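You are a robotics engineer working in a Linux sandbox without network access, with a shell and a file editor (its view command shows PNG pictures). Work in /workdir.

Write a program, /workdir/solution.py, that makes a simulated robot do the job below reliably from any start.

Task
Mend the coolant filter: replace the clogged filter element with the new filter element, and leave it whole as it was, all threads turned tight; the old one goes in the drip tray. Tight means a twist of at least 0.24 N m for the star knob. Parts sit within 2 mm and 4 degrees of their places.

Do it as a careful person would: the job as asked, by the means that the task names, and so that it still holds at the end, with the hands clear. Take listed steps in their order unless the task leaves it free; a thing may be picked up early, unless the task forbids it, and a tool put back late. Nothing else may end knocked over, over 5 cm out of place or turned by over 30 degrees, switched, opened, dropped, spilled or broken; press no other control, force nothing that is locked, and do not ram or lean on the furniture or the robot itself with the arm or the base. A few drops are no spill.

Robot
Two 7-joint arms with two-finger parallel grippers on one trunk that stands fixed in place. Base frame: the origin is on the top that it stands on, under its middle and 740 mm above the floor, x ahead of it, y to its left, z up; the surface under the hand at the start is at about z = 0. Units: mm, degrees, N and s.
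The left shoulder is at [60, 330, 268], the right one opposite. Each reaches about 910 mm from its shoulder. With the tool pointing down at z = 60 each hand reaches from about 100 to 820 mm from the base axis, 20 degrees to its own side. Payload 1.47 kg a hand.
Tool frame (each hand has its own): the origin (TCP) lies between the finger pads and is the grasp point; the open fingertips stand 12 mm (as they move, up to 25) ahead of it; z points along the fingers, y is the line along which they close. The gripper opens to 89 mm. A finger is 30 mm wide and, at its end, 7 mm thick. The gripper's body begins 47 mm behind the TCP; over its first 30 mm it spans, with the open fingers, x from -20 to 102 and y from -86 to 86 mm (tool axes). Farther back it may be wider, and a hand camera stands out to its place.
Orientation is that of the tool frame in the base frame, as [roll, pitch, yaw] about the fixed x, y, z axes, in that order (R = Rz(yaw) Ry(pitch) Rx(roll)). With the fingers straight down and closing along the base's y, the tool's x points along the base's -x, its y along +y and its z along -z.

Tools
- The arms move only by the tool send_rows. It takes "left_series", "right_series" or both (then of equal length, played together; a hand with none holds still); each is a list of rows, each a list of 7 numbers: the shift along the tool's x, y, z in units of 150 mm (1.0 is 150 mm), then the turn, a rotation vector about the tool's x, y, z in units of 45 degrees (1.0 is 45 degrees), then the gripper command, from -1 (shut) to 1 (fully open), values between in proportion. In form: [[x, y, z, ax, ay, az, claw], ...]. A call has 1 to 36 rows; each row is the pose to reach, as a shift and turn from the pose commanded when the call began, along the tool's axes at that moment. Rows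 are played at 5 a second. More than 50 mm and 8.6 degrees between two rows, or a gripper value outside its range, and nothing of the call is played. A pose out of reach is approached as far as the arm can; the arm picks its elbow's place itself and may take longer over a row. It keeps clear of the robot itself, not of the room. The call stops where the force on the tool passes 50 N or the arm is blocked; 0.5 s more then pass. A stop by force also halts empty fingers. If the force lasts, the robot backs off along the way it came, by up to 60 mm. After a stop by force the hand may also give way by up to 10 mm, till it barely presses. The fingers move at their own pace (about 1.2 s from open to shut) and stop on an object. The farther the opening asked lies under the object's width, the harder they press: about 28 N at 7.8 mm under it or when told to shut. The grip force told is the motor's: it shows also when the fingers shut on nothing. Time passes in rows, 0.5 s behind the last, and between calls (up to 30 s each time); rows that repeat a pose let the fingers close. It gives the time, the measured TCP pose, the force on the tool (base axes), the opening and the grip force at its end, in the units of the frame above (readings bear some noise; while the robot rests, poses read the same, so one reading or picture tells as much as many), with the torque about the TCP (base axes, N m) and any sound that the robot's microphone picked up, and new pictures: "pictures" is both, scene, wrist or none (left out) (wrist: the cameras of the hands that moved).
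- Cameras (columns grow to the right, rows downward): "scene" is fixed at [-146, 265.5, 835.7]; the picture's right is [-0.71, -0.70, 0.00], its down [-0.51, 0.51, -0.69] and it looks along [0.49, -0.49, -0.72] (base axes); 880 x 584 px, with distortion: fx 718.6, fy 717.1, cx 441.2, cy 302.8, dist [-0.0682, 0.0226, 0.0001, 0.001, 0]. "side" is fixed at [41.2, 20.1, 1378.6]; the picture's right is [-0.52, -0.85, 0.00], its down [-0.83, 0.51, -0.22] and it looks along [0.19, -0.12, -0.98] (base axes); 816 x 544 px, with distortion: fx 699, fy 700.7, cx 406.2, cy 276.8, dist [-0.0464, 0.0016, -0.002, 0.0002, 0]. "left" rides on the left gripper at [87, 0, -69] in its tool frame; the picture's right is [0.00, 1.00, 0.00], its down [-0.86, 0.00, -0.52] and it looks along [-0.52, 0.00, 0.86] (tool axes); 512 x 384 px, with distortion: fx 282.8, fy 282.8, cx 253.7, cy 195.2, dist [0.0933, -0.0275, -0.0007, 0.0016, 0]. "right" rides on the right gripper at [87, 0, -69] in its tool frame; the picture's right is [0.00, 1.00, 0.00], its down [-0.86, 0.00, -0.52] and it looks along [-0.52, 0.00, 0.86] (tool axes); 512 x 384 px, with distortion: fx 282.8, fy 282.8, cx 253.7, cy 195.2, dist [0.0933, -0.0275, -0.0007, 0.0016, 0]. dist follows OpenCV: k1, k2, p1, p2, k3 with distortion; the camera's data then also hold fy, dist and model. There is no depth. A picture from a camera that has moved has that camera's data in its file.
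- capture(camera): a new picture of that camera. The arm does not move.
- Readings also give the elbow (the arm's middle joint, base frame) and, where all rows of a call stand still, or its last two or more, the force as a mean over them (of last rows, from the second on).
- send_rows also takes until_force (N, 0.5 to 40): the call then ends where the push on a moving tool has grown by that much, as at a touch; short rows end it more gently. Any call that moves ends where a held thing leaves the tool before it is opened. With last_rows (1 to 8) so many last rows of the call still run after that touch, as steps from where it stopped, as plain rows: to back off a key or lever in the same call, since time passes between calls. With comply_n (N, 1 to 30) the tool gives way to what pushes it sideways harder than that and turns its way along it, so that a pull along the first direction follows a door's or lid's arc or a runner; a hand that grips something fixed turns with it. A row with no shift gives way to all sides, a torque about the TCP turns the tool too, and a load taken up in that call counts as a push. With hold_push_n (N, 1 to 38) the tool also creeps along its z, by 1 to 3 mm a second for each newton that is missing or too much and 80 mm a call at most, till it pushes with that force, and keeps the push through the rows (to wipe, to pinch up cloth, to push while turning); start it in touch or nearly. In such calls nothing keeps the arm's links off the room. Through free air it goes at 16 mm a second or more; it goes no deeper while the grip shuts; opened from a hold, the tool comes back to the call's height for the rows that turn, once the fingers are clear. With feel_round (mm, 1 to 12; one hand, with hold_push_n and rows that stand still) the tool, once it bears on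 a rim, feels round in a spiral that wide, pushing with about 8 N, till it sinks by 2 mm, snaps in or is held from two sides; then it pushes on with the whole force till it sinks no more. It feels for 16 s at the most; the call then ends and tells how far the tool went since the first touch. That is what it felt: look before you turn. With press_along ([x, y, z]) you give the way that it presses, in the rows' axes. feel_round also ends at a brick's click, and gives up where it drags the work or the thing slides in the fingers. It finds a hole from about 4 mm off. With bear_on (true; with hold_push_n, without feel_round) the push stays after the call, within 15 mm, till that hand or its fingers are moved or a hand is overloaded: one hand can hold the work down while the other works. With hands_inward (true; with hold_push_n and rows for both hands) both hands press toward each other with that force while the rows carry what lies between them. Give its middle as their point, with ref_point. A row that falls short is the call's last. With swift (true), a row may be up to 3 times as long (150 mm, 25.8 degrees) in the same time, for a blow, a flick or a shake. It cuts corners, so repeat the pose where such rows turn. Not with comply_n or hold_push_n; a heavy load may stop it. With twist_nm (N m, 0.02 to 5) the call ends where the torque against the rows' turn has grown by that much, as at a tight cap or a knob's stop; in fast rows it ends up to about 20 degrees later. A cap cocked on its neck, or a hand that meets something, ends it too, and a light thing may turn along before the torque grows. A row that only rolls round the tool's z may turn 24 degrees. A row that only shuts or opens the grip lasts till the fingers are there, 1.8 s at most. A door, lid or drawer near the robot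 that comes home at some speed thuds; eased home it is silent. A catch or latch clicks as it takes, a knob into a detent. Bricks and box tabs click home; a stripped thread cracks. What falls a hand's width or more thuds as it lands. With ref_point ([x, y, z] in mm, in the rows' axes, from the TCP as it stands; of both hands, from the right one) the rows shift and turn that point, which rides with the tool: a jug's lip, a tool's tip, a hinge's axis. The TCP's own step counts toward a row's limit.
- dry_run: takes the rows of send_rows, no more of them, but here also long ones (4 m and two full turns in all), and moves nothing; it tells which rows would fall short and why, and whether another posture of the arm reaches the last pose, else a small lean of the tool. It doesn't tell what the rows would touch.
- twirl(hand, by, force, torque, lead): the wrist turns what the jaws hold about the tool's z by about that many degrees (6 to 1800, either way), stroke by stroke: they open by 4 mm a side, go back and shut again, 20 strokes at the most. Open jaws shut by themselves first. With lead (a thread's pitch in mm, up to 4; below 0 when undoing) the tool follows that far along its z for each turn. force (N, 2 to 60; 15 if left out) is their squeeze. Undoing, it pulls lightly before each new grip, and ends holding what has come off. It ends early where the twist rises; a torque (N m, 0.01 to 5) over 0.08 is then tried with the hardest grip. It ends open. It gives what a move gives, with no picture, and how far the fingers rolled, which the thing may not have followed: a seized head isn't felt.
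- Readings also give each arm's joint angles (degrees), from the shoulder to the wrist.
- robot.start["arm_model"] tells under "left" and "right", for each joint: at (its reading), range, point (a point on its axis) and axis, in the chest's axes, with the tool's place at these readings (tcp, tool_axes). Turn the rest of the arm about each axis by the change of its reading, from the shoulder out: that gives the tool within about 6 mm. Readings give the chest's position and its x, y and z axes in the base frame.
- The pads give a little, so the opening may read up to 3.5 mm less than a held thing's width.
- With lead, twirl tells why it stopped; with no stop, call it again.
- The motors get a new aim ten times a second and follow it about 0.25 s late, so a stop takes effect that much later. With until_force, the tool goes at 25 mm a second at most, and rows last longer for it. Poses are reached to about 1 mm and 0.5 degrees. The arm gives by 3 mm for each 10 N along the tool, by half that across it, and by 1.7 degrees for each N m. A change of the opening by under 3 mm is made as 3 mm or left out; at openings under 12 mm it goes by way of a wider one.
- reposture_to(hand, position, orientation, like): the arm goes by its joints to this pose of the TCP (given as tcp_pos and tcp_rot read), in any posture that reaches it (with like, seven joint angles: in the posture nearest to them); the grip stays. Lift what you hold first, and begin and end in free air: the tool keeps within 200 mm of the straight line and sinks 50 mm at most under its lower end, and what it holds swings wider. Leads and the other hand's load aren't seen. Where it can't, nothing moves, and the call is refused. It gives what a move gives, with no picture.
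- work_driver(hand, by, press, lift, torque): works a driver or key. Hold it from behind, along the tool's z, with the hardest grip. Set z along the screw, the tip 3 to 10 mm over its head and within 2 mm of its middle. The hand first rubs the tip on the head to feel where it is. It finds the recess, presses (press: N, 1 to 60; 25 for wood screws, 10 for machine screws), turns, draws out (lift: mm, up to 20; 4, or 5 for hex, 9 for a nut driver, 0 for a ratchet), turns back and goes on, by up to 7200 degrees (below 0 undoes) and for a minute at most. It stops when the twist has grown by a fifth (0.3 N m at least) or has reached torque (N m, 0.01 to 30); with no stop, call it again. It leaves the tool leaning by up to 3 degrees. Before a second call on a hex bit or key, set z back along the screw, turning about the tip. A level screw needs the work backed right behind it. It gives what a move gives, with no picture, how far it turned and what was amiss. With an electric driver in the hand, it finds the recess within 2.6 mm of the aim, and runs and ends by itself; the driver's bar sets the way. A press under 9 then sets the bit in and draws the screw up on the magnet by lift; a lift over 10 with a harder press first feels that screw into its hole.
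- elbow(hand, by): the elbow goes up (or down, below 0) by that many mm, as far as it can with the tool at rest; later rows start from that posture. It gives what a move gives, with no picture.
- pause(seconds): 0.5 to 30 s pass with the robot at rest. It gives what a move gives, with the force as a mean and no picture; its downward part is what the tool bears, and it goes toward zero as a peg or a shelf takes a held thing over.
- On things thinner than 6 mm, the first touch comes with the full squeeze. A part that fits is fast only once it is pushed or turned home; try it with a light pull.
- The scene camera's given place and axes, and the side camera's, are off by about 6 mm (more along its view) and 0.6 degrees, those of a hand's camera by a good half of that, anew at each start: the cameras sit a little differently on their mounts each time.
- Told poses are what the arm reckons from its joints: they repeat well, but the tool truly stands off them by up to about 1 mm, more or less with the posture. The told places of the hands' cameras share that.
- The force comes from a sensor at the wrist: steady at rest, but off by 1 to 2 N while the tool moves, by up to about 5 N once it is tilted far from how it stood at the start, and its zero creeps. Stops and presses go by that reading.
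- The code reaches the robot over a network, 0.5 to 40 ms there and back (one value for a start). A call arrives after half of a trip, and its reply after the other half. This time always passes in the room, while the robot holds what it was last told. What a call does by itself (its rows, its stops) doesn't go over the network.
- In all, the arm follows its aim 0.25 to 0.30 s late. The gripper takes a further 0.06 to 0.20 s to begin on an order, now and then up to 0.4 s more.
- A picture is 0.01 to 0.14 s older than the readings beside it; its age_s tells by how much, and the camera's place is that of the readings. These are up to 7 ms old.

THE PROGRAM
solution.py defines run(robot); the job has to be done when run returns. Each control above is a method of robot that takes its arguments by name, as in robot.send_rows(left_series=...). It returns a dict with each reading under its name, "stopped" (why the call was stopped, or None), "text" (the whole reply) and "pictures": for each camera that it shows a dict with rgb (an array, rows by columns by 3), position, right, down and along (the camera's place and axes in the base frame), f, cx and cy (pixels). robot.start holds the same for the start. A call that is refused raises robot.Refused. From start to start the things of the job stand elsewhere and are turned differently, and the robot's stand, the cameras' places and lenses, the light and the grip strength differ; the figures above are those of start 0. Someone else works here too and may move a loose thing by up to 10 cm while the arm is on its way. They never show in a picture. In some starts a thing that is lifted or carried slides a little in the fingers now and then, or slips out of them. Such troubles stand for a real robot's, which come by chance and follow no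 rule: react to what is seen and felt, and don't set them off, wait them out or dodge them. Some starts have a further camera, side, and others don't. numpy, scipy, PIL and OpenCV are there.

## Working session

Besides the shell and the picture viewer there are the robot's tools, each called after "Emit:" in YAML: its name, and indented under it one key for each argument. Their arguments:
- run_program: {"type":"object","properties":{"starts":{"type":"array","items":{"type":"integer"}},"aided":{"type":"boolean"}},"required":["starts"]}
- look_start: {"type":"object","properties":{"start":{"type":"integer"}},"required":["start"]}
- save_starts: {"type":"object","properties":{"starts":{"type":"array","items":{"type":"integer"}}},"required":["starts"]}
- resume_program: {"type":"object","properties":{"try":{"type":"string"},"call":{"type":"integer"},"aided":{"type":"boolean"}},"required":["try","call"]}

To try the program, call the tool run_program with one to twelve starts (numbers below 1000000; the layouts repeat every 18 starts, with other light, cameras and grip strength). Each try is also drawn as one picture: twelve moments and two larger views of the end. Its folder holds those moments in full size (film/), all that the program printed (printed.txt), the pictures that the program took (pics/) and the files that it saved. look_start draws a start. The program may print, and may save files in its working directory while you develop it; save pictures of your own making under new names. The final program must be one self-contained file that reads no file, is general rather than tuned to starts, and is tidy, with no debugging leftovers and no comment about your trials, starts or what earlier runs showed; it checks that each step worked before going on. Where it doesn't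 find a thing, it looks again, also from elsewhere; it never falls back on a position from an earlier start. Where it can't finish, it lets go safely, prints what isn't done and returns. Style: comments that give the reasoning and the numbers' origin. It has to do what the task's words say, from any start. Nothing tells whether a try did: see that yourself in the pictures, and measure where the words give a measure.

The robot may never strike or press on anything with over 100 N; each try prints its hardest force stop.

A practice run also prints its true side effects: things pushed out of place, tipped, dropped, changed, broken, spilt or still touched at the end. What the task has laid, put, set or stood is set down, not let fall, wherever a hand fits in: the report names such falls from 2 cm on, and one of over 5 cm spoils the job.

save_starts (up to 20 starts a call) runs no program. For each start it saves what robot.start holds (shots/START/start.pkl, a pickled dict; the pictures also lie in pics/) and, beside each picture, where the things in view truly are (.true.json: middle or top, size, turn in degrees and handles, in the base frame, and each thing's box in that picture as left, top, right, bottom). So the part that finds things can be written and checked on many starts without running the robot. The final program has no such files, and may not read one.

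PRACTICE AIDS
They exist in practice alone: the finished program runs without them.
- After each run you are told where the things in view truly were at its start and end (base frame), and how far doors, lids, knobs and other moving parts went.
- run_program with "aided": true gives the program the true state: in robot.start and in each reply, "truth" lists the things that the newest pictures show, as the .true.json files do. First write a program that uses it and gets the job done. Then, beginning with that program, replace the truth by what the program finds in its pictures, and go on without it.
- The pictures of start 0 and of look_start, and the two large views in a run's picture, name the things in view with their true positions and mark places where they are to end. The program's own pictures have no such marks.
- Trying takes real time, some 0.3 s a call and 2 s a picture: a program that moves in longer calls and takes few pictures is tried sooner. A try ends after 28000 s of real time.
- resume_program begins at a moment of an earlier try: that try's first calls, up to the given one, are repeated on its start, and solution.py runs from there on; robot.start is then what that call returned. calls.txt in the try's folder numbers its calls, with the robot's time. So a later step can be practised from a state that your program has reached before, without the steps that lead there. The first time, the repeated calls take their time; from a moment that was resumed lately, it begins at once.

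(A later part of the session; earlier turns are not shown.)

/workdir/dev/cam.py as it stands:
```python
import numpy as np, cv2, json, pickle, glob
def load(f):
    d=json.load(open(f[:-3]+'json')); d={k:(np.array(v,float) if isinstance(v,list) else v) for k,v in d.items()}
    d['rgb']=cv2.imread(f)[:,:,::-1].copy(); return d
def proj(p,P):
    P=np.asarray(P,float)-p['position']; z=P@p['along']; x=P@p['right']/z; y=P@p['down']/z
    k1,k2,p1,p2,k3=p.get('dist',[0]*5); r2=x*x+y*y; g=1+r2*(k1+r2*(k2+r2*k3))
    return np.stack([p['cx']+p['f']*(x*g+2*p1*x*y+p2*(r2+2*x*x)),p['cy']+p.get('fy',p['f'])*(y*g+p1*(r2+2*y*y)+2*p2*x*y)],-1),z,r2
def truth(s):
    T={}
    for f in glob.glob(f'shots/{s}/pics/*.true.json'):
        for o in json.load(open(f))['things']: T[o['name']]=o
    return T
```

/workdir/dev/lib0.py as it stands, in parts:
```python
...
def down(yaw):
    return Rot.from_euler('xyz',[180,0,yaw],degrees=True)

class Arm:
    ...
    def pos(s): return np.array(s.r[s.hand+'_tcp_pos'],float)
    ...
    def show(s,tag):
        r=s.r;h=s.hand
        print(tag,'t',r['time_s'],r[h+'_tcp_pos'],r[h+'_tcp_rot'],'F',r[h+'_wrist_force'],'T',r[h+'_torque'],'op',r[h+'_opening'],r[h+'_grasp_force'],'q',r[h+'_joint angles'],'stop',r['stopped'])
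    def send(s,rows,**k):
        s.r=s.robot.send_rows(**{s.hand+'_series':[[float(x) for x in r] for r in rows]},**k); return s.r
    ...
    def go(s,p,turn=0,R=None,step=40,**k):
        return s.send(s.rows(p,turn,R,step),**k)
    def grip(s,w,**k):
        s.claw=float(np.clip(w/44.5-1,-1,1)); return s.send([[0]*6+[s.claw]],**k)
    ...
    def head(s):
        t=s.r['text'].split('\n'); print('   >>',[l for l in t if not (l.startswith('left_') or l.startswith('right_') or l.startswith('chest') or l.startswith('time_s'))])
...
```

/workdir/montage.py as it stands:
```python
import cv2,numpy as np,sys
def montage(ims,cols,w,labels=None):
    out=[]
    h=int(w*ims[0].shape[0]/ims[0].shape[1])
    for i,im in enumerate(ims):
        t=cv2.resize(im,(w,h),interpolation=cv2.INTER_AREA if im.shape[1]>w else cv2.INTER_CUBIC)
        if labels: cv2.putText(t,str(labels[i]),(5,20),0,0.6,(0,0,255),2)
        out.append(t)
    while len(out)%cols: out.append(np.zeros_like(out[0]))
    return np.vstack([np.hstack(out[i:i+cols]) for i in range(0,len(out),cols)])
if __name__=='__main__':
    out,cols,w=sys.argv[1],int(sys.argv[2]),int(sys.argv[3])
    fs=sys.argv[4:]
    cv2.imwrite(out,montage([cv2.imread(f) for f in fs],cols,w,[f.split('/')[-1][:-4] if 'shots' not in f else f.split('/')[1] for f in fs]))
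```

View /workdir/v/a.png

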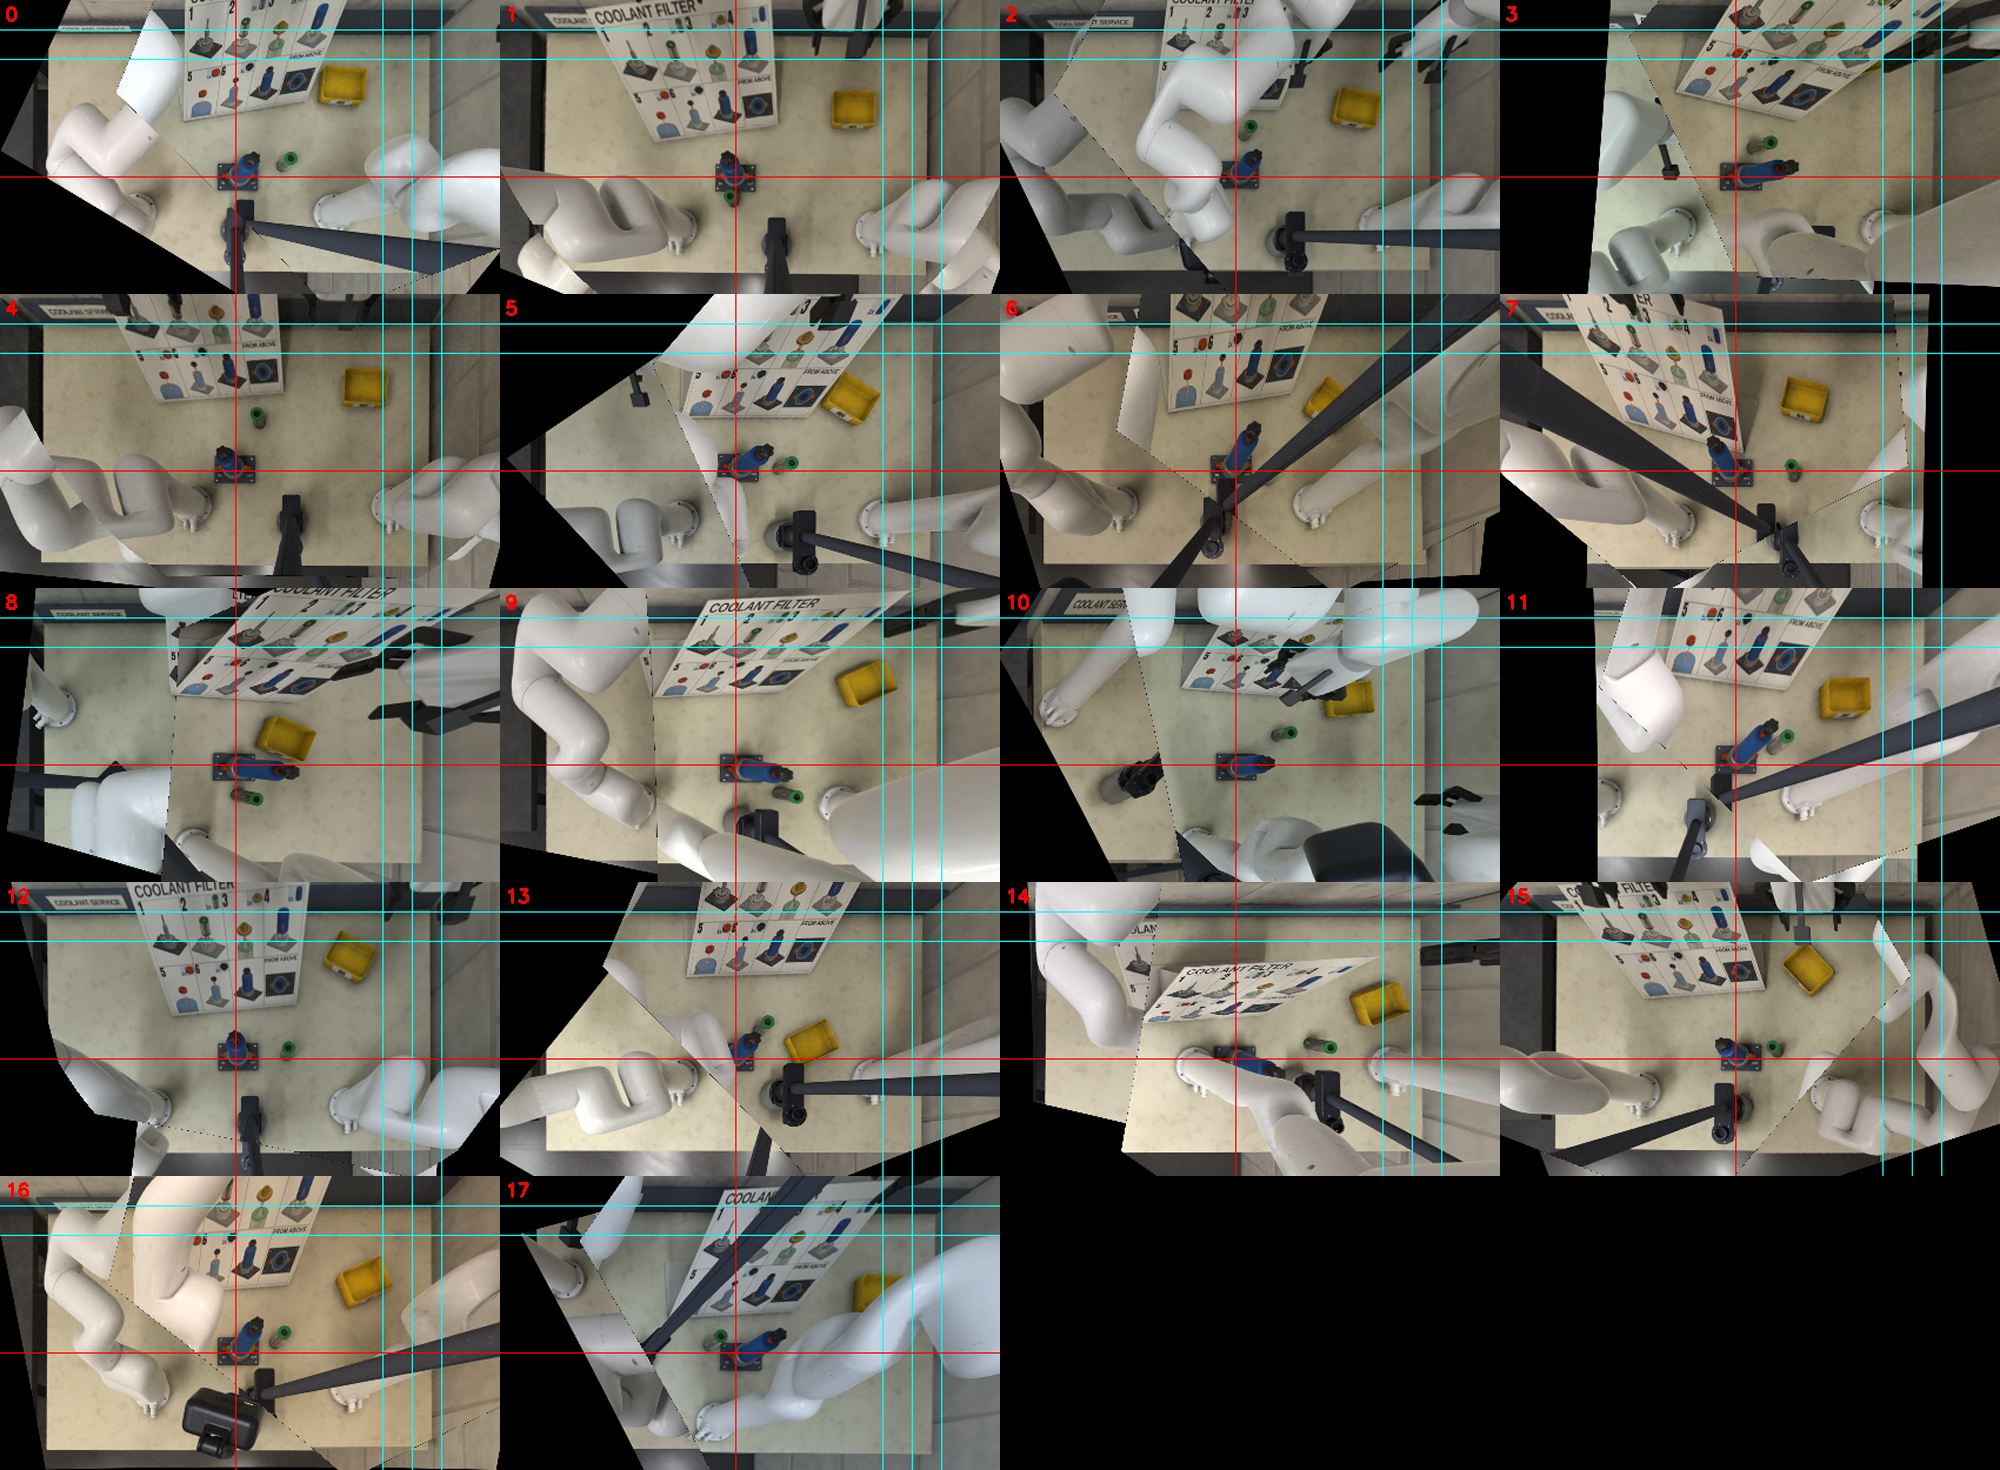

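```bash
cd /workdir && cat >> dev/lib0.py <<'E'

class Kin:
    def __init__(s,start,hand):
        m=start['arm_model'][hand]; C=np.array(start['chest axes'],float).T; o=np.array(start['chest position'],float)
        s.at=np.array(m['at']); s.pt=np.array(m['point'])@C.T+o; s.ax=np.array(m['axis'])@C.T; s.ax/=np.linalg.norm(s.ax,axis=1)[:,None]
        s.tcp=C@np.array(m['tcp'])+o; s.R=Rot.from_matrix(C@np.array(m['tool_axes']).T); s.range=np.array(m['range'])
    def fk(s,q):
        R=Rot.identity(); t=np.zeros(3); pts=[];axs=[]
        for i in range(7):
            pts.append(R.apply(s.pt[i])+t); axs.append(R.apply(s.ax[i]))
            Ri=Rot.from_rotvec(s.ax[i]*(q[i]-s.at[i]),degrees=True)
            t=t+R.apply(s.pt[i]-Ri.apply(s.pt[i])); R=R*Ri
        return R.apply(s.tcp)+t,R*s.R,np.array(pts),np.array(axs)
    def ik(s,p,yaw,j3=0):
        az=np.degrees(np.arctan2(p[1]-s.pt[0][1],p[0]-s.pt[0][0])); sg=np.sign(s.ax[0][2])
        q=np.array([sg*az-j3,0,j3,120,0,60,(sg*(az-yaw)+180)%360-180],float); free=[0,1,3,4,5,6]
        for it in range(40):
            P,R,pts,axs=s.fk(q); e=np.r_[p-P,200*(down(yaw)*R.inv()).as_rotvec()]
            if np.abs(e).max()<0.05: break
            J=np.c_[np.cross(axs,P-pts),200*axs][free].T
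            q[free]+=np.clip(np.degrees(np.linalg.solve(J.T@J+np.eye(6),J.T@e)),-15,15)
        return q,np.abs(e).max()
E
python3 - <<'E'
import sys; sys.path.insert(0,'dev')
from lib0 import *
np.set_printoptions(precision=1,suppress=True)
d=pickle.load(open('shots/0/start.pkl','rb'))
k=Kin(d,'right')
print(k.fk([16.7,-35.6,39.7,173.7,35.1,40.6,22.5])[0])
for r in (150,180,200,230,260,300,400,500,600,680,720):
  for z in (27,100,240,400):
    q,e=k.ik(np.array([60+r,-330,z]),0); print(r,z,q,round(e,1),k.fk(q)[2][3],k.fk(q)[2][5])
k=Kin(d,'left'); print(k.ik(np.array([260,430,450]),180+26))
E
cat dev/lib0.py > solution.py && cat >> solution.py <<'E'

def run(robot):
    np.set_printoptions(precision=1,suppress=True)
    a=Arm(robot,'right'); l=Arm(robot,'left'); kr=Kin(robot.start,'right'); kl=Kin(robot.start,'left')
    T={t['name']:t for t in robot.start['truth']}
    c=np.array(T['filter housing']['centre'])
    d=c[:2]-[60,330]; az0=np.degrees(np.arctan2(*(l.pos[:2]-[60,330])[::-1]))
    az=60 if np.linalg.norm(d)<480 else az0
    l.go([l.pos[0],l.pos[1],450])
    p=np.array([60+260*np.cos(np.radians(az0)),330+260*np.sin(np.radians(az0)),450]); l.go(p); l.show('left')
    if az!=az0:
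        p=np.array([60+260*np.cos(np.radians(az)),330+260*np.sin(np.radians(az)),450]); y=l.yaw+az-az0
        q=np.array(l.r['left_joint angles']); q[0]-=az-az0
        l.r=robot.reposture_to(hand='left',position=list(p),orientation=[180,0,y],like=list(q)); l.show('left'); l.head()
    a.r=l.r
    az=np.degrees(np.arctan2(c[1]+330,c[0]-60))
    a.go([a.pos[0],a.pos[1],400])
    for z in (400,230):
        p=np.array([c[0],c[1],z]); y=az-70; q,e=kr.ik(p,y); print(q)
        try:
            a.r=robot.reposture_to(hand='right',position=list(p),orientation=[180,0,y],like=list(q)); a.show('rep'); a.head()
        except robot.Refused as ex: print('refused',ex)
    a.grip(55)
    a.go([c[0],c[1],170],pictures='both'); a.show('dn'); a.head()
    for dy in (-90,-60,-30,60,90,120,150,180,210):
        rows=[[0,0,0,0,0,-dy*i/10/45,a.claw] for i in range(1,11)]
        print(dy,robot.dry_run(right_series=rows)['text'])
    for i in range(6):
        a.send([[0]*6+[a.claw]]); a.show('still')
    for i in range(8):
        a.send([[0.3/150,0,0,0,0,0,a.claw]]); a.show('x')
    for i in range(8):
        a.send([[0,0,-3/150,0,0,0,a.claw]]); a.show('z')
E
```

```text
[ 221.2 -161.1   64.6]
150 27 [  0.  -56.    0.  193.8   0.   42.2  -0. ] 0.0 [-153.5 -329.9  475.6] [ 134.  -329.9  273.8]
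150 100 [  0.  -77.9   0.  186.2   0.   71.7  -0. ] 0.0 [-215.6 -329.9  380.8] [ 134.  -329.9  346.8]
150 240 [  0.  -73.7   0.  162.3   0.   91.4  -0. ] 0.0 [-206.5 -329.8  400.8] [ 134.  -329.9  486.8]
150 400 [ -0.  -59.3   0.  130.5   0.  108.8  -0. ] 0.0 [-165.2 -329.8  462.9] [ 134.  -329.9  646.8]
180 27 [  0.  -36.    0.  187.    0.   28.9  -0. ] 0.0 [ -69.6 -329.9  536.1] [ 163.9 -329.9  273.9]
180 100 [  0.  -60.5   0.  181.7   0.   58.7  -0. ] 0.0 [-169.1 -329.9  458.3] [ 164.  -329.9  346.8]
180 240 [  0.  -65.2   0.  160.1   0.   85.1  -0. ] 0.0 [-183.9 -329.9  438.8] [ 164.  -329.9  486.8]
180 400 [ -0.  -54.1   0.  128.9   0.  105.1  -0. ] 0.0 [-146.4 -329.8  482.6] [ 164.  -329.9  646.8]
200 27 [  0.  -27.9   0.  183.    0.   25.   -0. ] 0.0 [ -31.  -329.9  551.6] [ 184.  -329.9  273.8]
200 100 [  0.  -51.2   0.  178.5   0.   52.7  -0. ] 0.0 [-135.5 -329.9  492.6] [ 184.  -329.9  346.8]
200 240 [  0.  -59.6   0.  158.3   0.   81.4  -0. ] 0.0 [-166.3 -329.9  461.5] [ 184.  -329.9  486.8]
200 400 [  0.  -50.5   0.  127.6   0.  102.9  -0. ] 0.0 [-132.7 -329.9  495. ] [ 184.  -329.9  646.8]
230 27 [  0.  -19.1   0.  177.1   0.   22.1  -0. ] 0.0 [  13.4 -329.9  562.1] [ 214.  -329.9  273.8]
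230 100 [  0.  -39.9   0.  173.5   0.   46.5  -0. ] 0.0 [ -87.7 -329.9  526.6] [ 214.  -329.9  346.8]
230 240 [  0.  -51.6   0.  155.1   0.   76.5  -0. ] 0.0 [-137.2 -329.9  491.2] [ 214.  -329.9  486.8]
230 400 [  0.  -45.1   0.  125.3   0.   99.8  -0. ] 0.0 [-110.4 -329.9  512.2] [ 213.9 -329.9  646.8]
260 27 [  0.  -12.4   0.  171.3   0.   21.1  -0. ] 0.0 [  48.4 -329.9  565.6] [ 243.9 -329.9  273.9]
260 100 [  0.  -30.7   0.  168.2   0.   42.5  -0. ] 0.0 [ -44.7 -329.9  546.8] [ 244.  -329.9  346.8]
260 240 [  0.  -44.1   0.  151.5   0.   72.6  -0. ] 0.0 [-106.1 -329.9  515.2] [ 244.  -329.9  486.8]
260 400 [  0.  -39.6   0.  122.5   0.   97.1  -0. ] 0.0 [ -86.3 -329.9  527.4] [ 244.  -329.9  646.8]
300 27 [  0.   -4.9   0.  163.6   0.   21.4  -0. ] 0.0 [  87.  -329.9  564.6] [ 284.  -329.9  273.8]
300 100 [  0.  -20.7   0.  161.    0.   39.7  -0. ] 0.0 [   5.5 -329.9  560.8] [ 284.  -329.9  346.8]
300 240 [  0.  -34.6   0.  145.9   0.   68.7  -0. ] 0.0 [ -63.3 -329.9  539.1] [ 284.  -329.9  486.8]
300 400 [  0.  -32.2   0.  117.9   0.   94.3  -0. ] 0.0 [ -51.8 -329.9  544. ] [ 284.  -329.9  646.8]
400 27 [  0.   10.2   0.  143.7  -0.   26.1  -0. ] 0.0 [ 163.5 -330.   547.2] [ 384.  -330.   273.8]
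400 100 [  0.   -1.2   0.  141.7  -0.   39.4  -0. ] 0.0 [ 106.5 -329.9  562.1] [ 384.  -330.   346.8]
400 240 [  0.  -13.7   0.  129.3   0.   64.3  -0. ] 0.0 [  41.6 -329.9  565.2] [ 384.  -330.   486.8]
400 400 [  0.  -13.5   0.  102.9  -0.   90.7  -0. ] 0.0 [  42.4 -329.9  565.3] [ 384.  -330.   646.8]
500 27 [  0.   24.2   0.  121.8  -0.   34.1  -0. ] 0.0 [ 227.7 -330.   514. ] [ 484.  -330.   273.8]
500 100 [  0.   15.4   0.  120.1  -0.   44.5  -0. ] 0.0 [ 188.5 -330.   536.6] [ 484.  -330.   346.8]
500 240 [  0.    5.3   0.  108.6  -0.   66.1  -0. ] 0.0 [ 139.5 -330.   555. ] [ 484.  -330.   486.8]
500 400 [ 0.   6.5  0.  80.8 -0.  92.7 -0. ] 0.0 [ 145.5 -330.   553.2] [ 484.  -330.   646.8]
600 27 [ 0.  39.5  0.  95.5 -0.  45.  -0. ] 0.0 [ 286.8 -330.   460.9] [ 583.9 -330.   273.8]
600 100 [ 0.  32.6  0.  93.7 -0.  53.7 -0. ] 0.0 [ 261.9 -330.   486.8] [ 584.  -330.   346.8]
600 240 [ 0.  25.5  0.  81.  -0.  73.5 -0. ] 0.0 [ 233.5 -330.   510. ] [ 584.  -330.   486.8]
600 400 [  0.   38.7   0.   32.7  -0.  108.6  -0. ] 0.0 [ 284.2 -330.   463.9] [ 584.  -330.   646.8]
680 27 [ 0.  55.9  0.  65.9 -0.  58.1 -0. ] 0.0 [ 332.1 -330.   388.7] [ 664.  -330.   273.8]
680 100 [ 0.  50.4  0.  63.4 -0.  66.2 -0. ] 0.0 [ 319.3 -330.   414.3] [ 663.9 -330.   346.8]
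680 240 [ 0.  51.1  0.  39.2 -0.  89.7 -0. ] 0.0 [ 321.  -330.   411.2] [ 664.  -330.   486.8]
680 400 [ -6.4  63.9   0.   30.    2.1 138.4   1.7] 236.9 [ 344.4 -362.   349.8] [ 689.3 -400.8  403.8]
720 27 [ 0.  71.7  0.  37.1 -0.  71.3 -0. ] 0.0 [ 354.6 -330.   310.4] [ 703.9 -330.   273.8]
720 100 [ 0.  71.7  0.  25.1 -0.  83.2 -0. ] 0.0 [ 354.7 -330.   310.2] [ 703.9 -330.   346.8]
720 240 [  0.   65.3   0.   30.   -0.  103.3  -0. ] 176.5 [ 348.1 -330.   342.8] [ 696.4 -330.   388.3]
720 400 [ -9.1  73.5   0.   30.  -13.3 150.  -12.9] 313.6 [ 352.1 -376.6  301. ] [ 698.9 -432.   296.6]
(array([-26.6, -41.9,   0. , 114.7,   0. , 107.2, 179.4]), np.float64(0.005967997798848046))
```

Emit:
run_program:
  starts: [14,17,4]
  aided: true

```text
start 14: the program ran to its end; ended at 26 s after 39 calls; force stops 0; side effects: none; picture: runs/006_start14/film.png
truly, at the start (base frame, mm): new filter element middle [132.0, -69.0, 28.0], turned 150.0 degrees; filter housing middle [80.0, 190.0, 71.0], turned -90.0 degrees; sealing collar middle [80.0, 190.0, 116.0], turned -90.0 degrees; star knob middle [80.0, 190.0, 132.0], turned -90.0 degrees; tray top [270.0, -286.0, 4.0], turned -69.0 degrees; leaflet middle [314.0, 316.0, 133.0], turned -87.0 degrees; drip tray middle [270.0, -286.0, 15.0], turned -69.0 degrees
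truly, at the end (base frame, mm): new filter element middle [132.0, -69.0, 28.0], turned 150.0 degrees; filter housing middle [80.0, 190.0, 71.0], turned -90.0 degrees; sealing collar middle [80.0, 190.0, 116.0], turned -90.0 degrees; star knob middle [80.0, 190.0, 132.0], turned -90.0 degrees; tray top [270.0, -286.0, 4.0], turned -69.0 degrees; drip tray middle [270.0, -286.0, 15.0], turned -69.0 degrees
114.9, 8.5, 122.0, 48.1, 169.7, 125.3] stop None
x t 16.3 [209.4, -84.6, 291.5] [-179.9, 0.0, 179.8] F [-0.1, 0.0, 0.2] T [-0.01, -0.01, 0.0] op 54.8 0.1 q [-98.9, -114.9, 8.5, 122.0, 48.1, 169.6, 125.3] stop None
x t 17.0 [209.4, -84.6, 291.5] [-179.9, 0.0, 179.8] F [0.2, 0.0, 0.1] T [-0.01, 0.03, 0.0] op 54.8 0.1 q [-98.9, -114.9, 8.5, 122.0, 48.1, 169.7, 125.3] stop None
x t 17.7 [209.4, -84.6, 291.5] [-179.9, 0.0, 179.8] F [-0.1, -0.1, 0.1] T [0.01, -0.01, 0.0] op 54.8 0.0 q [-98.9, -114.9, 8.5, 122.0, 48.1, 169.7, 125.3] stop None
x t 18.5 [209.4, -84.6, 291.5] [-179.9, 0.0, 179.8] F [-0.1, -0.2, 0.2] T [0.03, -0.01, 0.0] op 54.8 0.0 q [-98.9, -114.9, 8.5, 122.0, 48.1, 169.6, 125.3] stop None
x t 19.2 [209.4, -84.6, 291.5] [-179.9, 0.0, 179.8] F [0.0, -0.1, 0.1] T [0.02, -0.01, 0.0] op 54.8 0.0 q [-98.9, -114.9, 8.5, 122.0, 48.1, 169.7, 125.3] stop None
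x t 19.9 [209.4, -84.6, 291.5] [-179.9, 0.0, 179.8] F [-0.1, -0.1, 0.2] T [0.01, -0.01, 0.0] op 54.8 0.0 q [-98.9, -114.9, 8.5, 122.0, 48.1, 169.7, 125.3] stop None
x t 20.6 [209.4, -84.6, 291.5] [-179.9, 0.0, 179.8] F [0.0, -0.2, 0.2] T [0.02, 0.01, 0.0] op 54.8 0.1 q [-98.9, -114.9, 8.5, 122.0, 48.1, 169.6, 125.3] stop None
z t 21.4 [209.6, -84.7, 294.4] [-179.9, 0.0, 179.8] F [0.0, -0.1, 0.2] T [0.01, 0.0, 0.0] op 54.8 0.2 q [-98.8, -114.2, 8.6, 121.5, 47.9, 169.5, 125.3] stop None
z t 22.1 [209.6, -84.5, 298.0] [-179.9, 0.0, 179.8] F [0.0, -0.1, 0.1] T [0.01, 0.0, 0.0] op 54.8 0.2 q [-98.7, -113.6, 8.6, 121.0, 47.7, 169.3, 125.2] stop None
z t 22.8 [209.6, -84.5, 300.1] [-179.9, 0.0, 179.8] F [0.1, -0.3, 0.0] T [0.04, 0.0, 0.0] op 54.8 0.0 q [-98.7, -113.1, 8.7, 120.6, 47.6, 169.2, 125.2] stop None
z t 23.6 [209.7, -84.5, 303.9] [-179.9, 0.0, 179.8] F [0.0, 0.2, 0.0] T [-0.03, 0.0, 0.0] op 54.8 0.1 q [-98.6, -112.4, 8.7, 120.0, 47.4, 169.0, 125.2] stop None
z t 24.3 [209.7, -84.4, 306.9] [-179.9, 0.0, 179.8] F [-0.1, 0.0, -0.1] T [0.0, -0.01, 0.0] op 54.8 0.1 q [-98.5, -111.8, 8.8, 119.5, 47.3, 168.9, 125.1] stop None
z t 25.0 [209.7, -84.3, 309.6] [-179.9, 0.0, 179.8] F [-0.1, 0.0, 0.0] T [0.0, -0.02, 0.0] op 54.8 0.1 q [-98.4, -111.3, 8.8, 119.1, 47.1, 168.7, 125.1] stop None
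z t 25.7 [209.7, -84.6, 313.2] [-179.9, 0.0, 179.8] F [0.2, 0.0, 0.1] T [-0.01, 0.03, 0.0] op 54.8 0.0 q [-98.4, -110.6, 8.9, 118.6, 47.0, 168.6, 125.1] stop None
z t 26.4 [209.7, -84.6, 316.0] [-179.9, 0.0, 179.8] F [-0.1, 0.0, 0.1] T [0.0, -0.01, 0.0] op 54.8 0.0 q [-98.3, -110.0, 8.9, 118.1, 46.8, 168.5, 125.1] stop None

start 17: the program ran to its end; ended at 26 s after 38 calls; force stops 0; side effects: none; picture: runs/006_start17/film.png
truly, at the start (base frame, mm): new filter element middle [230.0, -129.0, 28.0], turned 137.0 degrees; filter housing middle [276.0, -233.0, 71.0], turned -45.0 degrees; sealing collar middle [276.0, -233.0, 116.0], turned -45.0 degrees; star knob middle [276.0, -233.0, 132.0], turned -45.0 degrees; tray top [735.0, -401.0, 4.0], turned -47.0 degrees; leaflet middle [412.0, -35.0, 133.0], turned -41.0 degrees
truly, at the end (base frame, mm): new filter element middle [230.0, -129.0, 28.0], turned 137.0 degrees; filter housing middle [276.0, -233.0, 71.0], turned -45.0 degrees; sealing collar middle [276.0, -233.0, 116.0], turned -45.0 degrees; star knob middle [276.0, -233.0, 132.0], turned -45.0 degrees; tray top [735.0, -401.0, 4.0], turned -47.0 degrees; leaflet middle [412.0, -35.0, 133.0], turned -41.0 degrees
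8] F [0.2, 0.1, 0.1] T [-0.02, 0.03, 0.0] op 54.9 0.0 q [22.2, -47.1, 1.9, 164.5, 1.6, 62.7, 68.5] stop None
x t 16.1 [275.9, -233.1, 170.4] [-180.0, 0.1, -45.8] F [0.3, 0.2, 0.2] T [-0.04, 0.04, 0.01] op 54.9 0.1 q [22.2, -47.1, 1.9, 164.5, 1.6, 62.7, 68.5] stop None
x t 16.8 [276.9, -233.5, 170.2] [-180.0, 0.1, -45.8] F [0.3, -0.2, 0.0] T [0.03, 0.04, 0.01] op 54.9 0.0 q [22.1, -46.9, 1.8, 164.4, 1.6, 62.5, 68.4] stop None
x t 17.5 [276.9, -233.4, 170.2] [-180.0, 0.1, -45.8] F [0.1, 0.0, 0.0] T [0.01, 0.01, 0.01] op 54.9 0.1 q [22.1, -46.9, 1.9, 164.4, 1.6, 62.5, 68.4] stop None
x t 18.3 [276.7, -234.4, 170.2] [-180.0, 0.1, -45.8] F [0.1, -0.2, 0.2] T [0.03, 0.01, 0.02] op 54.9 0.1 q [22.0, -47.1, 1.7, 164.5, 1.5, 62.6, 68.3] stop None
x t 19.0 [276.7, -234.3, 170.2] [-180.0, 0.1, -45.8] F [0.0, -0.2, 0.2] T [0.03, 0.0, 0.02] op 54.9 0.2 q [22.0, -47.1, 1.8, 164.5, 1.5, 62.6, 68.3] stop None
x t 19.8 [277.7, -234.6, 170.2] [-180.0, 0.1, -45.8] F [0.2, -0.2, 0.2] T [0.03, 0.02, 0.02] op 54.9 0.1 q [21.9, -46.8, 1.7, 164.4, 1.4, 62.5, 68.2] stop None
x t 20.5 [277.6, -234.6, 170.2] [-180.0, 0.1, -45.8] F [0.1, -0.2, 0.2] T [0.03, 0.01, 0.02] op 54.9 0.1 q [21.9, -46.8, 1.7, 164.4, 1.4, 62.5, 68.2] stop None
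z t 21.2 [277.2, -234.5, 173.6] [-180.0, 0.0, -45.8] F [0.3, 0.0, 0.2] T [0.0, 0.04, 0.01] op 54.9 0.0 q [21.9, -47.2, 1.7, 164.0, 1.4, 63.2, 68.2] stop None
z t 22.0 [277.3, -234.8, 176.5] [-180.0, 0.0, -45.8] F [0.2, 0.0, -0.1] T [0.01, 0.02, 0.0] op 54.9 0.1 q [21.9, -47.4, 1.7, 163.6, 1.4, 63.8, 68.2] stop None
z t 22.7 [277.2, -234.5, 179.6] [-180.0, 0.0, -45.8] F [0.0, -0.1, 0.1] T [0.02, -0.01, 0.01] op 54.9 0.1 q [21.8, -47.7, 1.7, 163.2, 1.4, 64.5, 68.1] stop None
z t 23.5 [277.9, -235.2, 182.3] [-180.0, 0.1, -45.8] F [0.1, -0.1, 0.0] T [0.02, 0.02, 0.0] op 54.9 0.0 q [21.8, -47.7, 1.6, 162.7, 1.4, 65.0, 68.0] stop None
z t 24.2 [277.1, -234.9, 185.2] [-180.0, 0.0, -45.8] F [0.0, 0.0, 0.0] T [0.0, 0.0, 0.0] op 54.9 0.0 q [21.8, -48.1, 1.7, 162.4, 1.5, 65.7, 68.1] stop None
z t 25.0 [277.3, -234.9, 188.8] [-180.0, 0.0, -45.8] F [0.2, 0.1, 0.1] T [-0.01, 0.02, 0.01] op 54.9 0.1 q [21.8, -48.2, 1.7, 161.9, 1.5, 66.3, 68.1] stop None
z t 25.7 [276.9, -234.7, 191.7] [-180.0, 0.1, -45.8] F [0.1, 0.0, -0.3] T [0.0, 0.01, 0.01] op 54.9 0.0 q [21.7, -48.4, 1.7, 161.5, 1.5, 67.0, 68.1] stop None
z t 26.4 [277.6, -235.0, 194.7] [-180.0, 0.1, -45.8] F [0.2, 0.0, -0.1] T [-0.01, 0.03, 0.01] op 54.9 0.0 q [21.7, -48.4, 1.7, 161.1, 1.4, 67.4, 68.0] stop None

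start 4: the program ran to its end; ended at 31 s after 39 calls; force stops 0; side effects: none; picture: runs/006_start4/film.png
truly, at the start (base frame, mm): new filter element middle [337.0, 109.0, 28.0], turned -145.0 degrees; filter housing middle [180.0, 190.0, 71.0], turned -90.0 degrees; star knob middle [180.0, 190.0, 132.0], turned -90.0 degrees; tray top [444.0, -237.0, 4.0], turned -93.0 degrees; leaflet middle [516.0, 246.0, 133.0], turned -86.0 degrees; drip tray middle [444.0, -237.0, 15.0], turned -93.0 degrees
truly, at the end (base frame, mm): new filter element middle [337.0, 109.0, 28.0], turned -145.0 degrees; filter housing middle [180.0, 190.0, 71.0], turned -90.0 degrees; sealing collar middle [180.0, 190.0, 116.0], turned -90.0 degrees; star knob middle [180.0, 190.0, 132.0], turned -90.0 degrees; tray top [444.0, -237.0, 4.0], turned -93.0 degrees; leaflet middle [516.0, 246.0, 133.0], turned -86.0 degrees
 t 19.7 [179.8, 190.3, 170.2] [180.0, 0.0, 7.2] F [0.0, 0.0, 0.1] T [0.0, -0.01, 0.01] op 54.7 0.1 q [74.2, 15.4, 3.1, 107.3, -0.9, 57.4, 70.4] stop None
x t 20.4 [181.0, 190.4, 170.2] [180.0, 0.0, 7.2] F [-0.1, 0.1, 0.2] T [-0.01, -0.03, 0.01] op 54.7 0.2 q [74.1, 15.4, 3.1, 107.3, -0.9, 57.4, 70.3] stop None
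x t 21.2 [180.9, 190.5, 170.2] [180.0, 0.0, 7.2] F [-0.2, 0.3, 0.2] T [-0.04, -0.04, 0.0] op 54.7 0.0 q [74.1, 15.4, 3.1, 107.3, -0.9, 57.4, 70.3] stop None
x t 21.9 [180.9, 190.4, 170.2] [180.0, 0.0, 7.2] F [-0.2, 0.0, 0.3] T [0.0, -0.05, 0.0] op 54.7 0.0 q [74.1, 15.4, 3.1, 107.3, -0.9, 57.4, 70.3] stop None
x t 22.7 [180.9, 190.4, 170.2] [180.0, 0.0, 7.2] F [-0.1, 0.1, 0.4] T [-0.03, -0.03, 0.01] op 54.7 0.1 q [74.1, 15.4, 3.1, 107.3, -0.9, 57.4, 70.3] stop None
x t 23.5 [182.2, 190.5, 169.9] [180.0, 0.0, 7.2] F [-0.1, 0.1, 0.3] T [-0.01, -0.03, 0.01] op 54.7 0.0 q [74.0, 15.5, 3.0, 107.2, -0.9, 57.4, 70.2] stop None
x t 24.2 [182.1, 190.5, 169.9] [180.0, 0.0, 7.2] F [0.1, 0.0, 0.0] T [0.01, 0.01, 0.01] op 54.7 0.1 q [74.0, 15.5, 3.0, 107.2, -0.9, 57.4, 70.2] stop None
x t 25.0 [182.0, 190.5, 169.9] [180.0, 0.0, 7.2] F [0.1, 0.0, 0.3] T [0.01, 0.0, 0.0] op 54.7 0.1 q [74.0, 15.5, 3.0, 107.2, -0.9, 57.4, 70.2] stop None
z t 25.7 [182.9, 191.4, 173.1] [180.0, 0.0, 7.3] F [0.2, 0.1, -0.1] T [-0.02, 0.03, 0.0] op 54.7 0.1 q [73.9, 15.4, 3.0, 106.7, -0.9, 57.9, 70.1] stop None
z t 26.5 [181.7, 191.1, 176.2] [180.0, 0.0, 7.3] F [0.0, 0.1, -0.2] T [-0.02, 0.0, 0.0] op 54.7 0.0 q [74.0, 15.1, 3.1, 106.6, -0.9, 58.4, 70.2] stop None
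z t 27.2 [181.7, 191.0, 178.9] [-180.0, 0.0, 7.2] F [0.1, -0.3, -0.2] T [0.03, 0.02, 0.0] op 54.7 0.1 q [74.0, 15.0, 3.1, 106.3, -0.9, 58.7, 70.2] stop None
z t 28.0 [182.0, 191.2, 181.5] [180.0, 0.0, 7.3] F [-0.1, 0.3, 0.0] T [-0.05, -0.03, 0.0] op 54.7 0.1 q [73.9, 14.8, 3.2, 106.1, -0.9, 59.1, 70.2] stop None
z t 28.8 [181.9, 191.2, 184.5] [180.0, 0.0, 7.3] F [-0.4, 0.2, 0.3] T [-0.03, -0.08, 0.0] op 54.7 0.0 q [73.9, 14.7, 3.2, 105.8, -0.9, 59.6, 70.2] stop None
z t 29.5 [181.7, 190.9, 187.6] [180.0, 0.0, 7.2] F [0.0, 0.1, 0.2] T [-0.02, -0.01, 0.01] op 54.7 0.0 q [73.9, 14.4, 3.2, 105.6, -0.9, 60.0, 70.2] stop None
z t 30.3 [181.9, 190.9, 191.1] [180.0, 0.0, 7.2] F [0.2, 0.4, -0.1] T [-0.06, 0.03, 0.01] op 54.7 0.1 q [73.9, 14.2, 3.2, 105.3, -0.9, 60.5, 70.2] stop None
z t 31.0 [182.0, 191.0, 194.5] [-180.0, 0.0, 7.3] F [0.1, 0.3, 0.2] T [-0.05, 0.01, 0.0] op 54.7 0.1 q [73.8, 14.0, 3.3, 105.0, -0.9, 61.0, 70.2] stop None
```

```bash
cd /workdir; ls runs
```

```text
002_start0
003_start0
004_start0
005_start0
006_start14
006_start17
006_start4
```

```bash
cd /workdir; for s in 14 17 4; do echo == $s; grep -vE "^(x|z|still) " runs/006_start$s/printed.txt | sed -E 's/F \[.*op /op /' | cut -c1-260; done
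```

```text
== 14
left t 2.1 [286.1, 200.4, 449.8] [180.0, 0.1, 180.0] op None
left t 4.5 [189.1, 554.9, 450.2] [-179.8, -0.2, -90.1] op None
   >> []
[87.8 11.1  0.  74.8 -0.  94.1 70. ]
refused it found no way there; nothing moved
[ 87.8   9.6   0.  104.9  -0.   65.5  70. ]
refused it found no way there; nothing moved
dn t 10.3 [209.2, -84.4, 291.2] [-179.9, 0.0, 179.8] op None
   >> ["right hand out of reach, approached as far as the arm can: row 8 (row 8: the arm would meet the robot's body; short by 17.0 mm and 0.0 degrees)", "right joints allow a turn about the tool's z of: [0.0, 0.0]"]
-90 right hand would fall short: row 3, 4, 5, 6, 7, 8, 9, 10 (row 3: the arm would meet the robot's body; short by 0.0 mm and 7.0 degrees; another posture of the arm reaches the last pose)
-60 right hand would fall short: row 1, 4, 5, 6, 7, 8, 9, 10 (row 1: the arm would meet the robot's body; short by 0.0 mm and 3.0 degrees; another posture of the arm reaches the last pose)
-30 right hand would fall short: row 8, 9, 10 (row 8: the arm would meet the robot's body; short by 0.0 mm and 4.0 degrees; another posture of the arm reaches the last pose)
60 right hand would fall short: row 1, 2, 3, 4, 5, 6, 7, 8, 9, 10 (row 1: the arm would meet the robot's body; short by 0.0 mm and 6.0 degrees; another posture of the arm reaches the last pose)
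90 right hand would fall short: row 1, 2, 3, 4, 5, 6, 7, 8, 9, 10 (row 1: the arm would meet the robot's body; short by 0.0 mm and 9.0 degrees; another posture of the arm reaches the last pose)
120 right hand would fall short: row 1, 2, 3, 4, 5, 6, 7, 8, 9, 10 (row 1: the arm would meet the robot's body; short by 0.0 mm and 12.0 degrees; another posture of the arm reaches the last pose)
150 right hand would fall short: row 1, 2, 3, 4, 5, 6, 7, 8, 9, 10 (row 1: the arm would meet the robot's body; short by 0.0 mm and 16.0 degrees; another posture of the arm reaches the last pose)
180 right hand would fall short: row 1, 2, 3, 4, 5, 6, 7, 8, 9, 10 (row 1: the arm would meet the robot's body; short by 0.0 mm and 18.0 degrees; another posture of the arm reaches the last pose)
210 right hand would fall short: row 1, 2, 3, 4, 5, 6, 7, 8, 9, 10 (row 1: the arm would meet the robot's body; short by 0.0 mm and 21.0 degrees; another posture of the arm reaches the last pose)
== 17
left t 2.7 [203.3, 113.8, 449.8] [-179.9, 0.1, -179.9] op None
[ 24.1 -43.9   0.  124.7   0.   99.2  70. ]
rep t 6.4 [275.6, -232.6, 399.5] [179.9, 0.0, -45.6] op None
   >> []
[ 24.1 -49.8   0.  155.9   0.   73.9  70. ]
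rep t 7.8 [276.3, -233.0, 229.6] [179.8, 0.1, -45.8] op None
   >> []
dn t 10.1 [276.0, -233.1, 170.0] [179.9, 0.1, -45.8] op None
   >> ["right joints allow a turn about the tool's z of: [160.0, -310.0]"]
-90 every row is in reach
-60 every row is in reach
-30 every row is in reach
60 every row is in reach
90 every row is in reach
120 every row is in reach
150 every row is in reach
180 every row is in reach
210 every row is in reach
== 4
left t 2.3 [315.3, 279.0, 450.3] [-180.0, 0.2, 180.0] op None
left t 4.6 [190.0, 554.8, 449.9] [179.9, 0.0, -108.5] op None
   >> ['head pan, tilt: [-0.7, 60.0]']
[77.  14.3  0.  70.6 -0.  95.1 70. ]
rep t 10.6 [179.6, 190.7, 400.1] [179.8, 0.1, 7.3] op None
   >> ['head pan, tilt: [-0.7, 60.0]']
[ 77.   12.1   0.  101.6  -0.   66.3  70. ]
rep t 12.0 [180.2, 189.6, 230.1] [179.8, 0.1, 7.3] op None
   >> ['head pan, tilt: [-0.7, 60.0]']
dn t 14.3 [179.8, 190.3, 170.2] [180.0, 0.0, 7.2] op None
   >> ["right joints allow a turn about the tool's z of: [110.0, -100.0]", 'head pan, tilt: [-0.7, 60.0]']
-90 every row is in reach
-60 every row is in reach
-30 every row is in reach
60 every row is in reach
90 every row is in reach
120 right hand would fall short: row 10 (row 10: the arm would meet the other arm; short by 0.0 mm and 12.0 degrees; no clear posture reaches the last pose from here; it does with the tool turned by [-9.0, 12.0, 0.0] degrees about the base axes)
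150 right hand would fall short: row 8, 9, 10 (row 8: the arm would meet the other arm; short by 0.0 mm and 12.0 degrees; no clear posture reaches the last pose from here; it does with the tool turned by [6.0, 14.0, 0.0] degrees about the base axes)
180 right hand would fall short: row 7, 8, 9, 10 (row 7: the arm would meet the other arm; short by 0.0 mm and 18.0 degrees; another posture of the arm reaches the last pose)
210 right hand would fall short: row 6, 7, 8, 9, 10 (row 6: the arm would meet the other arm; short by 0.0 mm and 18.0 degrees; another posture of the arm reaches the last pose)
```

View /workdir/runs/006_start14/film.png

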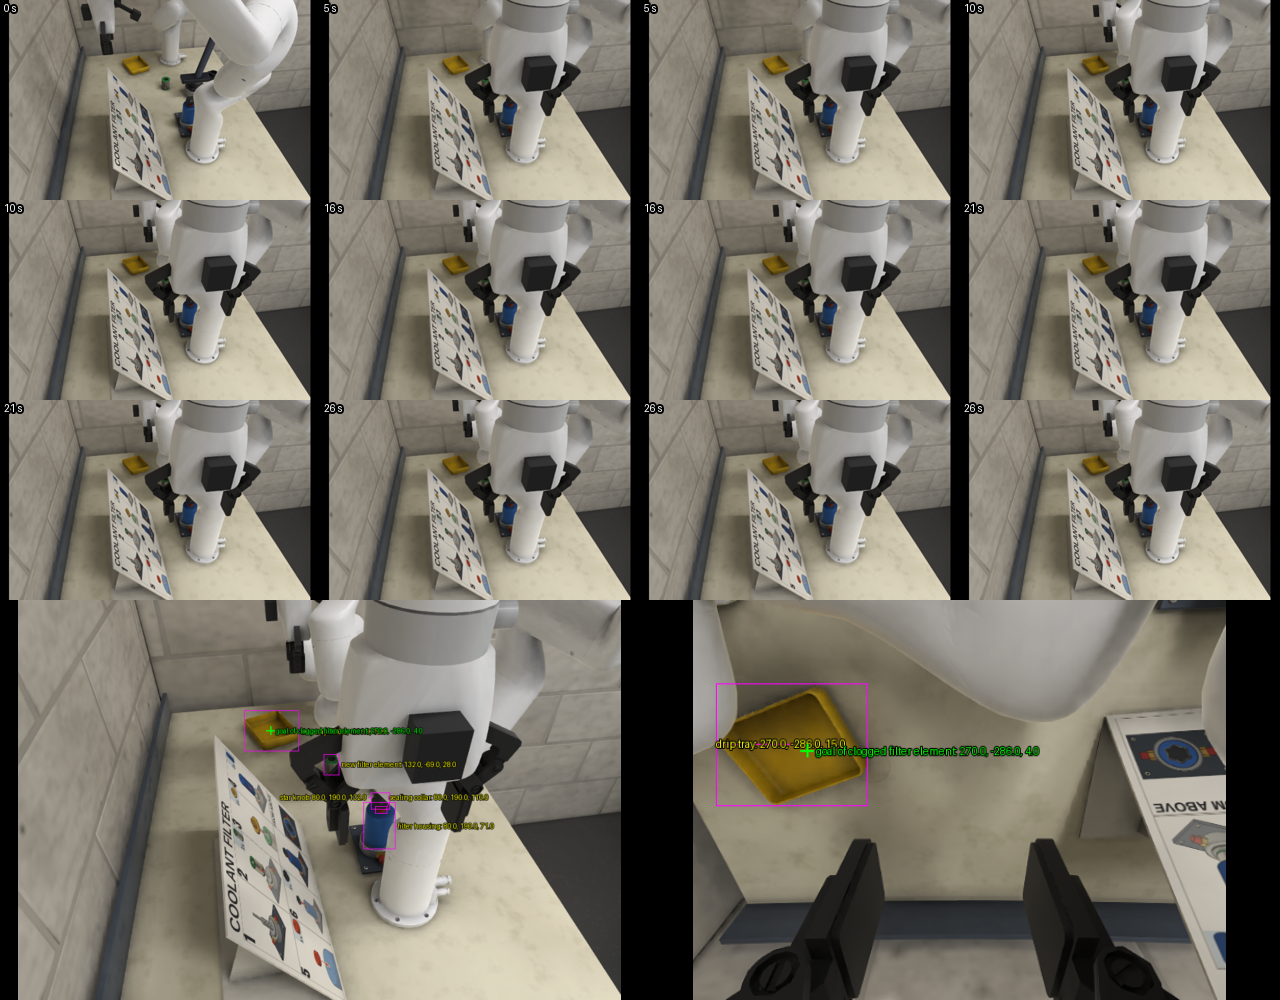

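```bash
cd /workdir; python3 - <<'E'
import sys; sys.path.insert(0,'dev')
from cam import *
from montage import montage
out=[]
for s,cam in ((2,'scene'),(5,'scene'),(15,'scene'),(7,'side'),(10,'side'),(14,'side')):
    p=load(f'shots/{s}/pics/000_{cam}.png'); im=p['rgb'][:,:,::-1].copy()
    for x in (-150,-100,-50,0,50):
        P=np.array([[x,0,z] for z in range(0,901,100)],float); q,zz,r2=proj(p,P)
        for i in range(len(P)-1):
            if min(zz[i],zz[i+1])>50 and max(r2[i],r2[i+1])<1: 
                cv2.line(im,tuple(q[i].astype(int)),tuple(q[i+1].astype(int)),(0,0,255) if x==0 else (0,255,255),1)
                cv2.circle(im,tuple(q[i].astype(int)),2,(0,255,0),-1)
                if x==50: cv2.putText(im,str(i*100),tuple(q[i].astype(int)),0,0.4,(255,255,0))
    out.append(im)
cv2.imwrite('v/a.png',montage(out,2,880))
E
```

```text
(no output)
```

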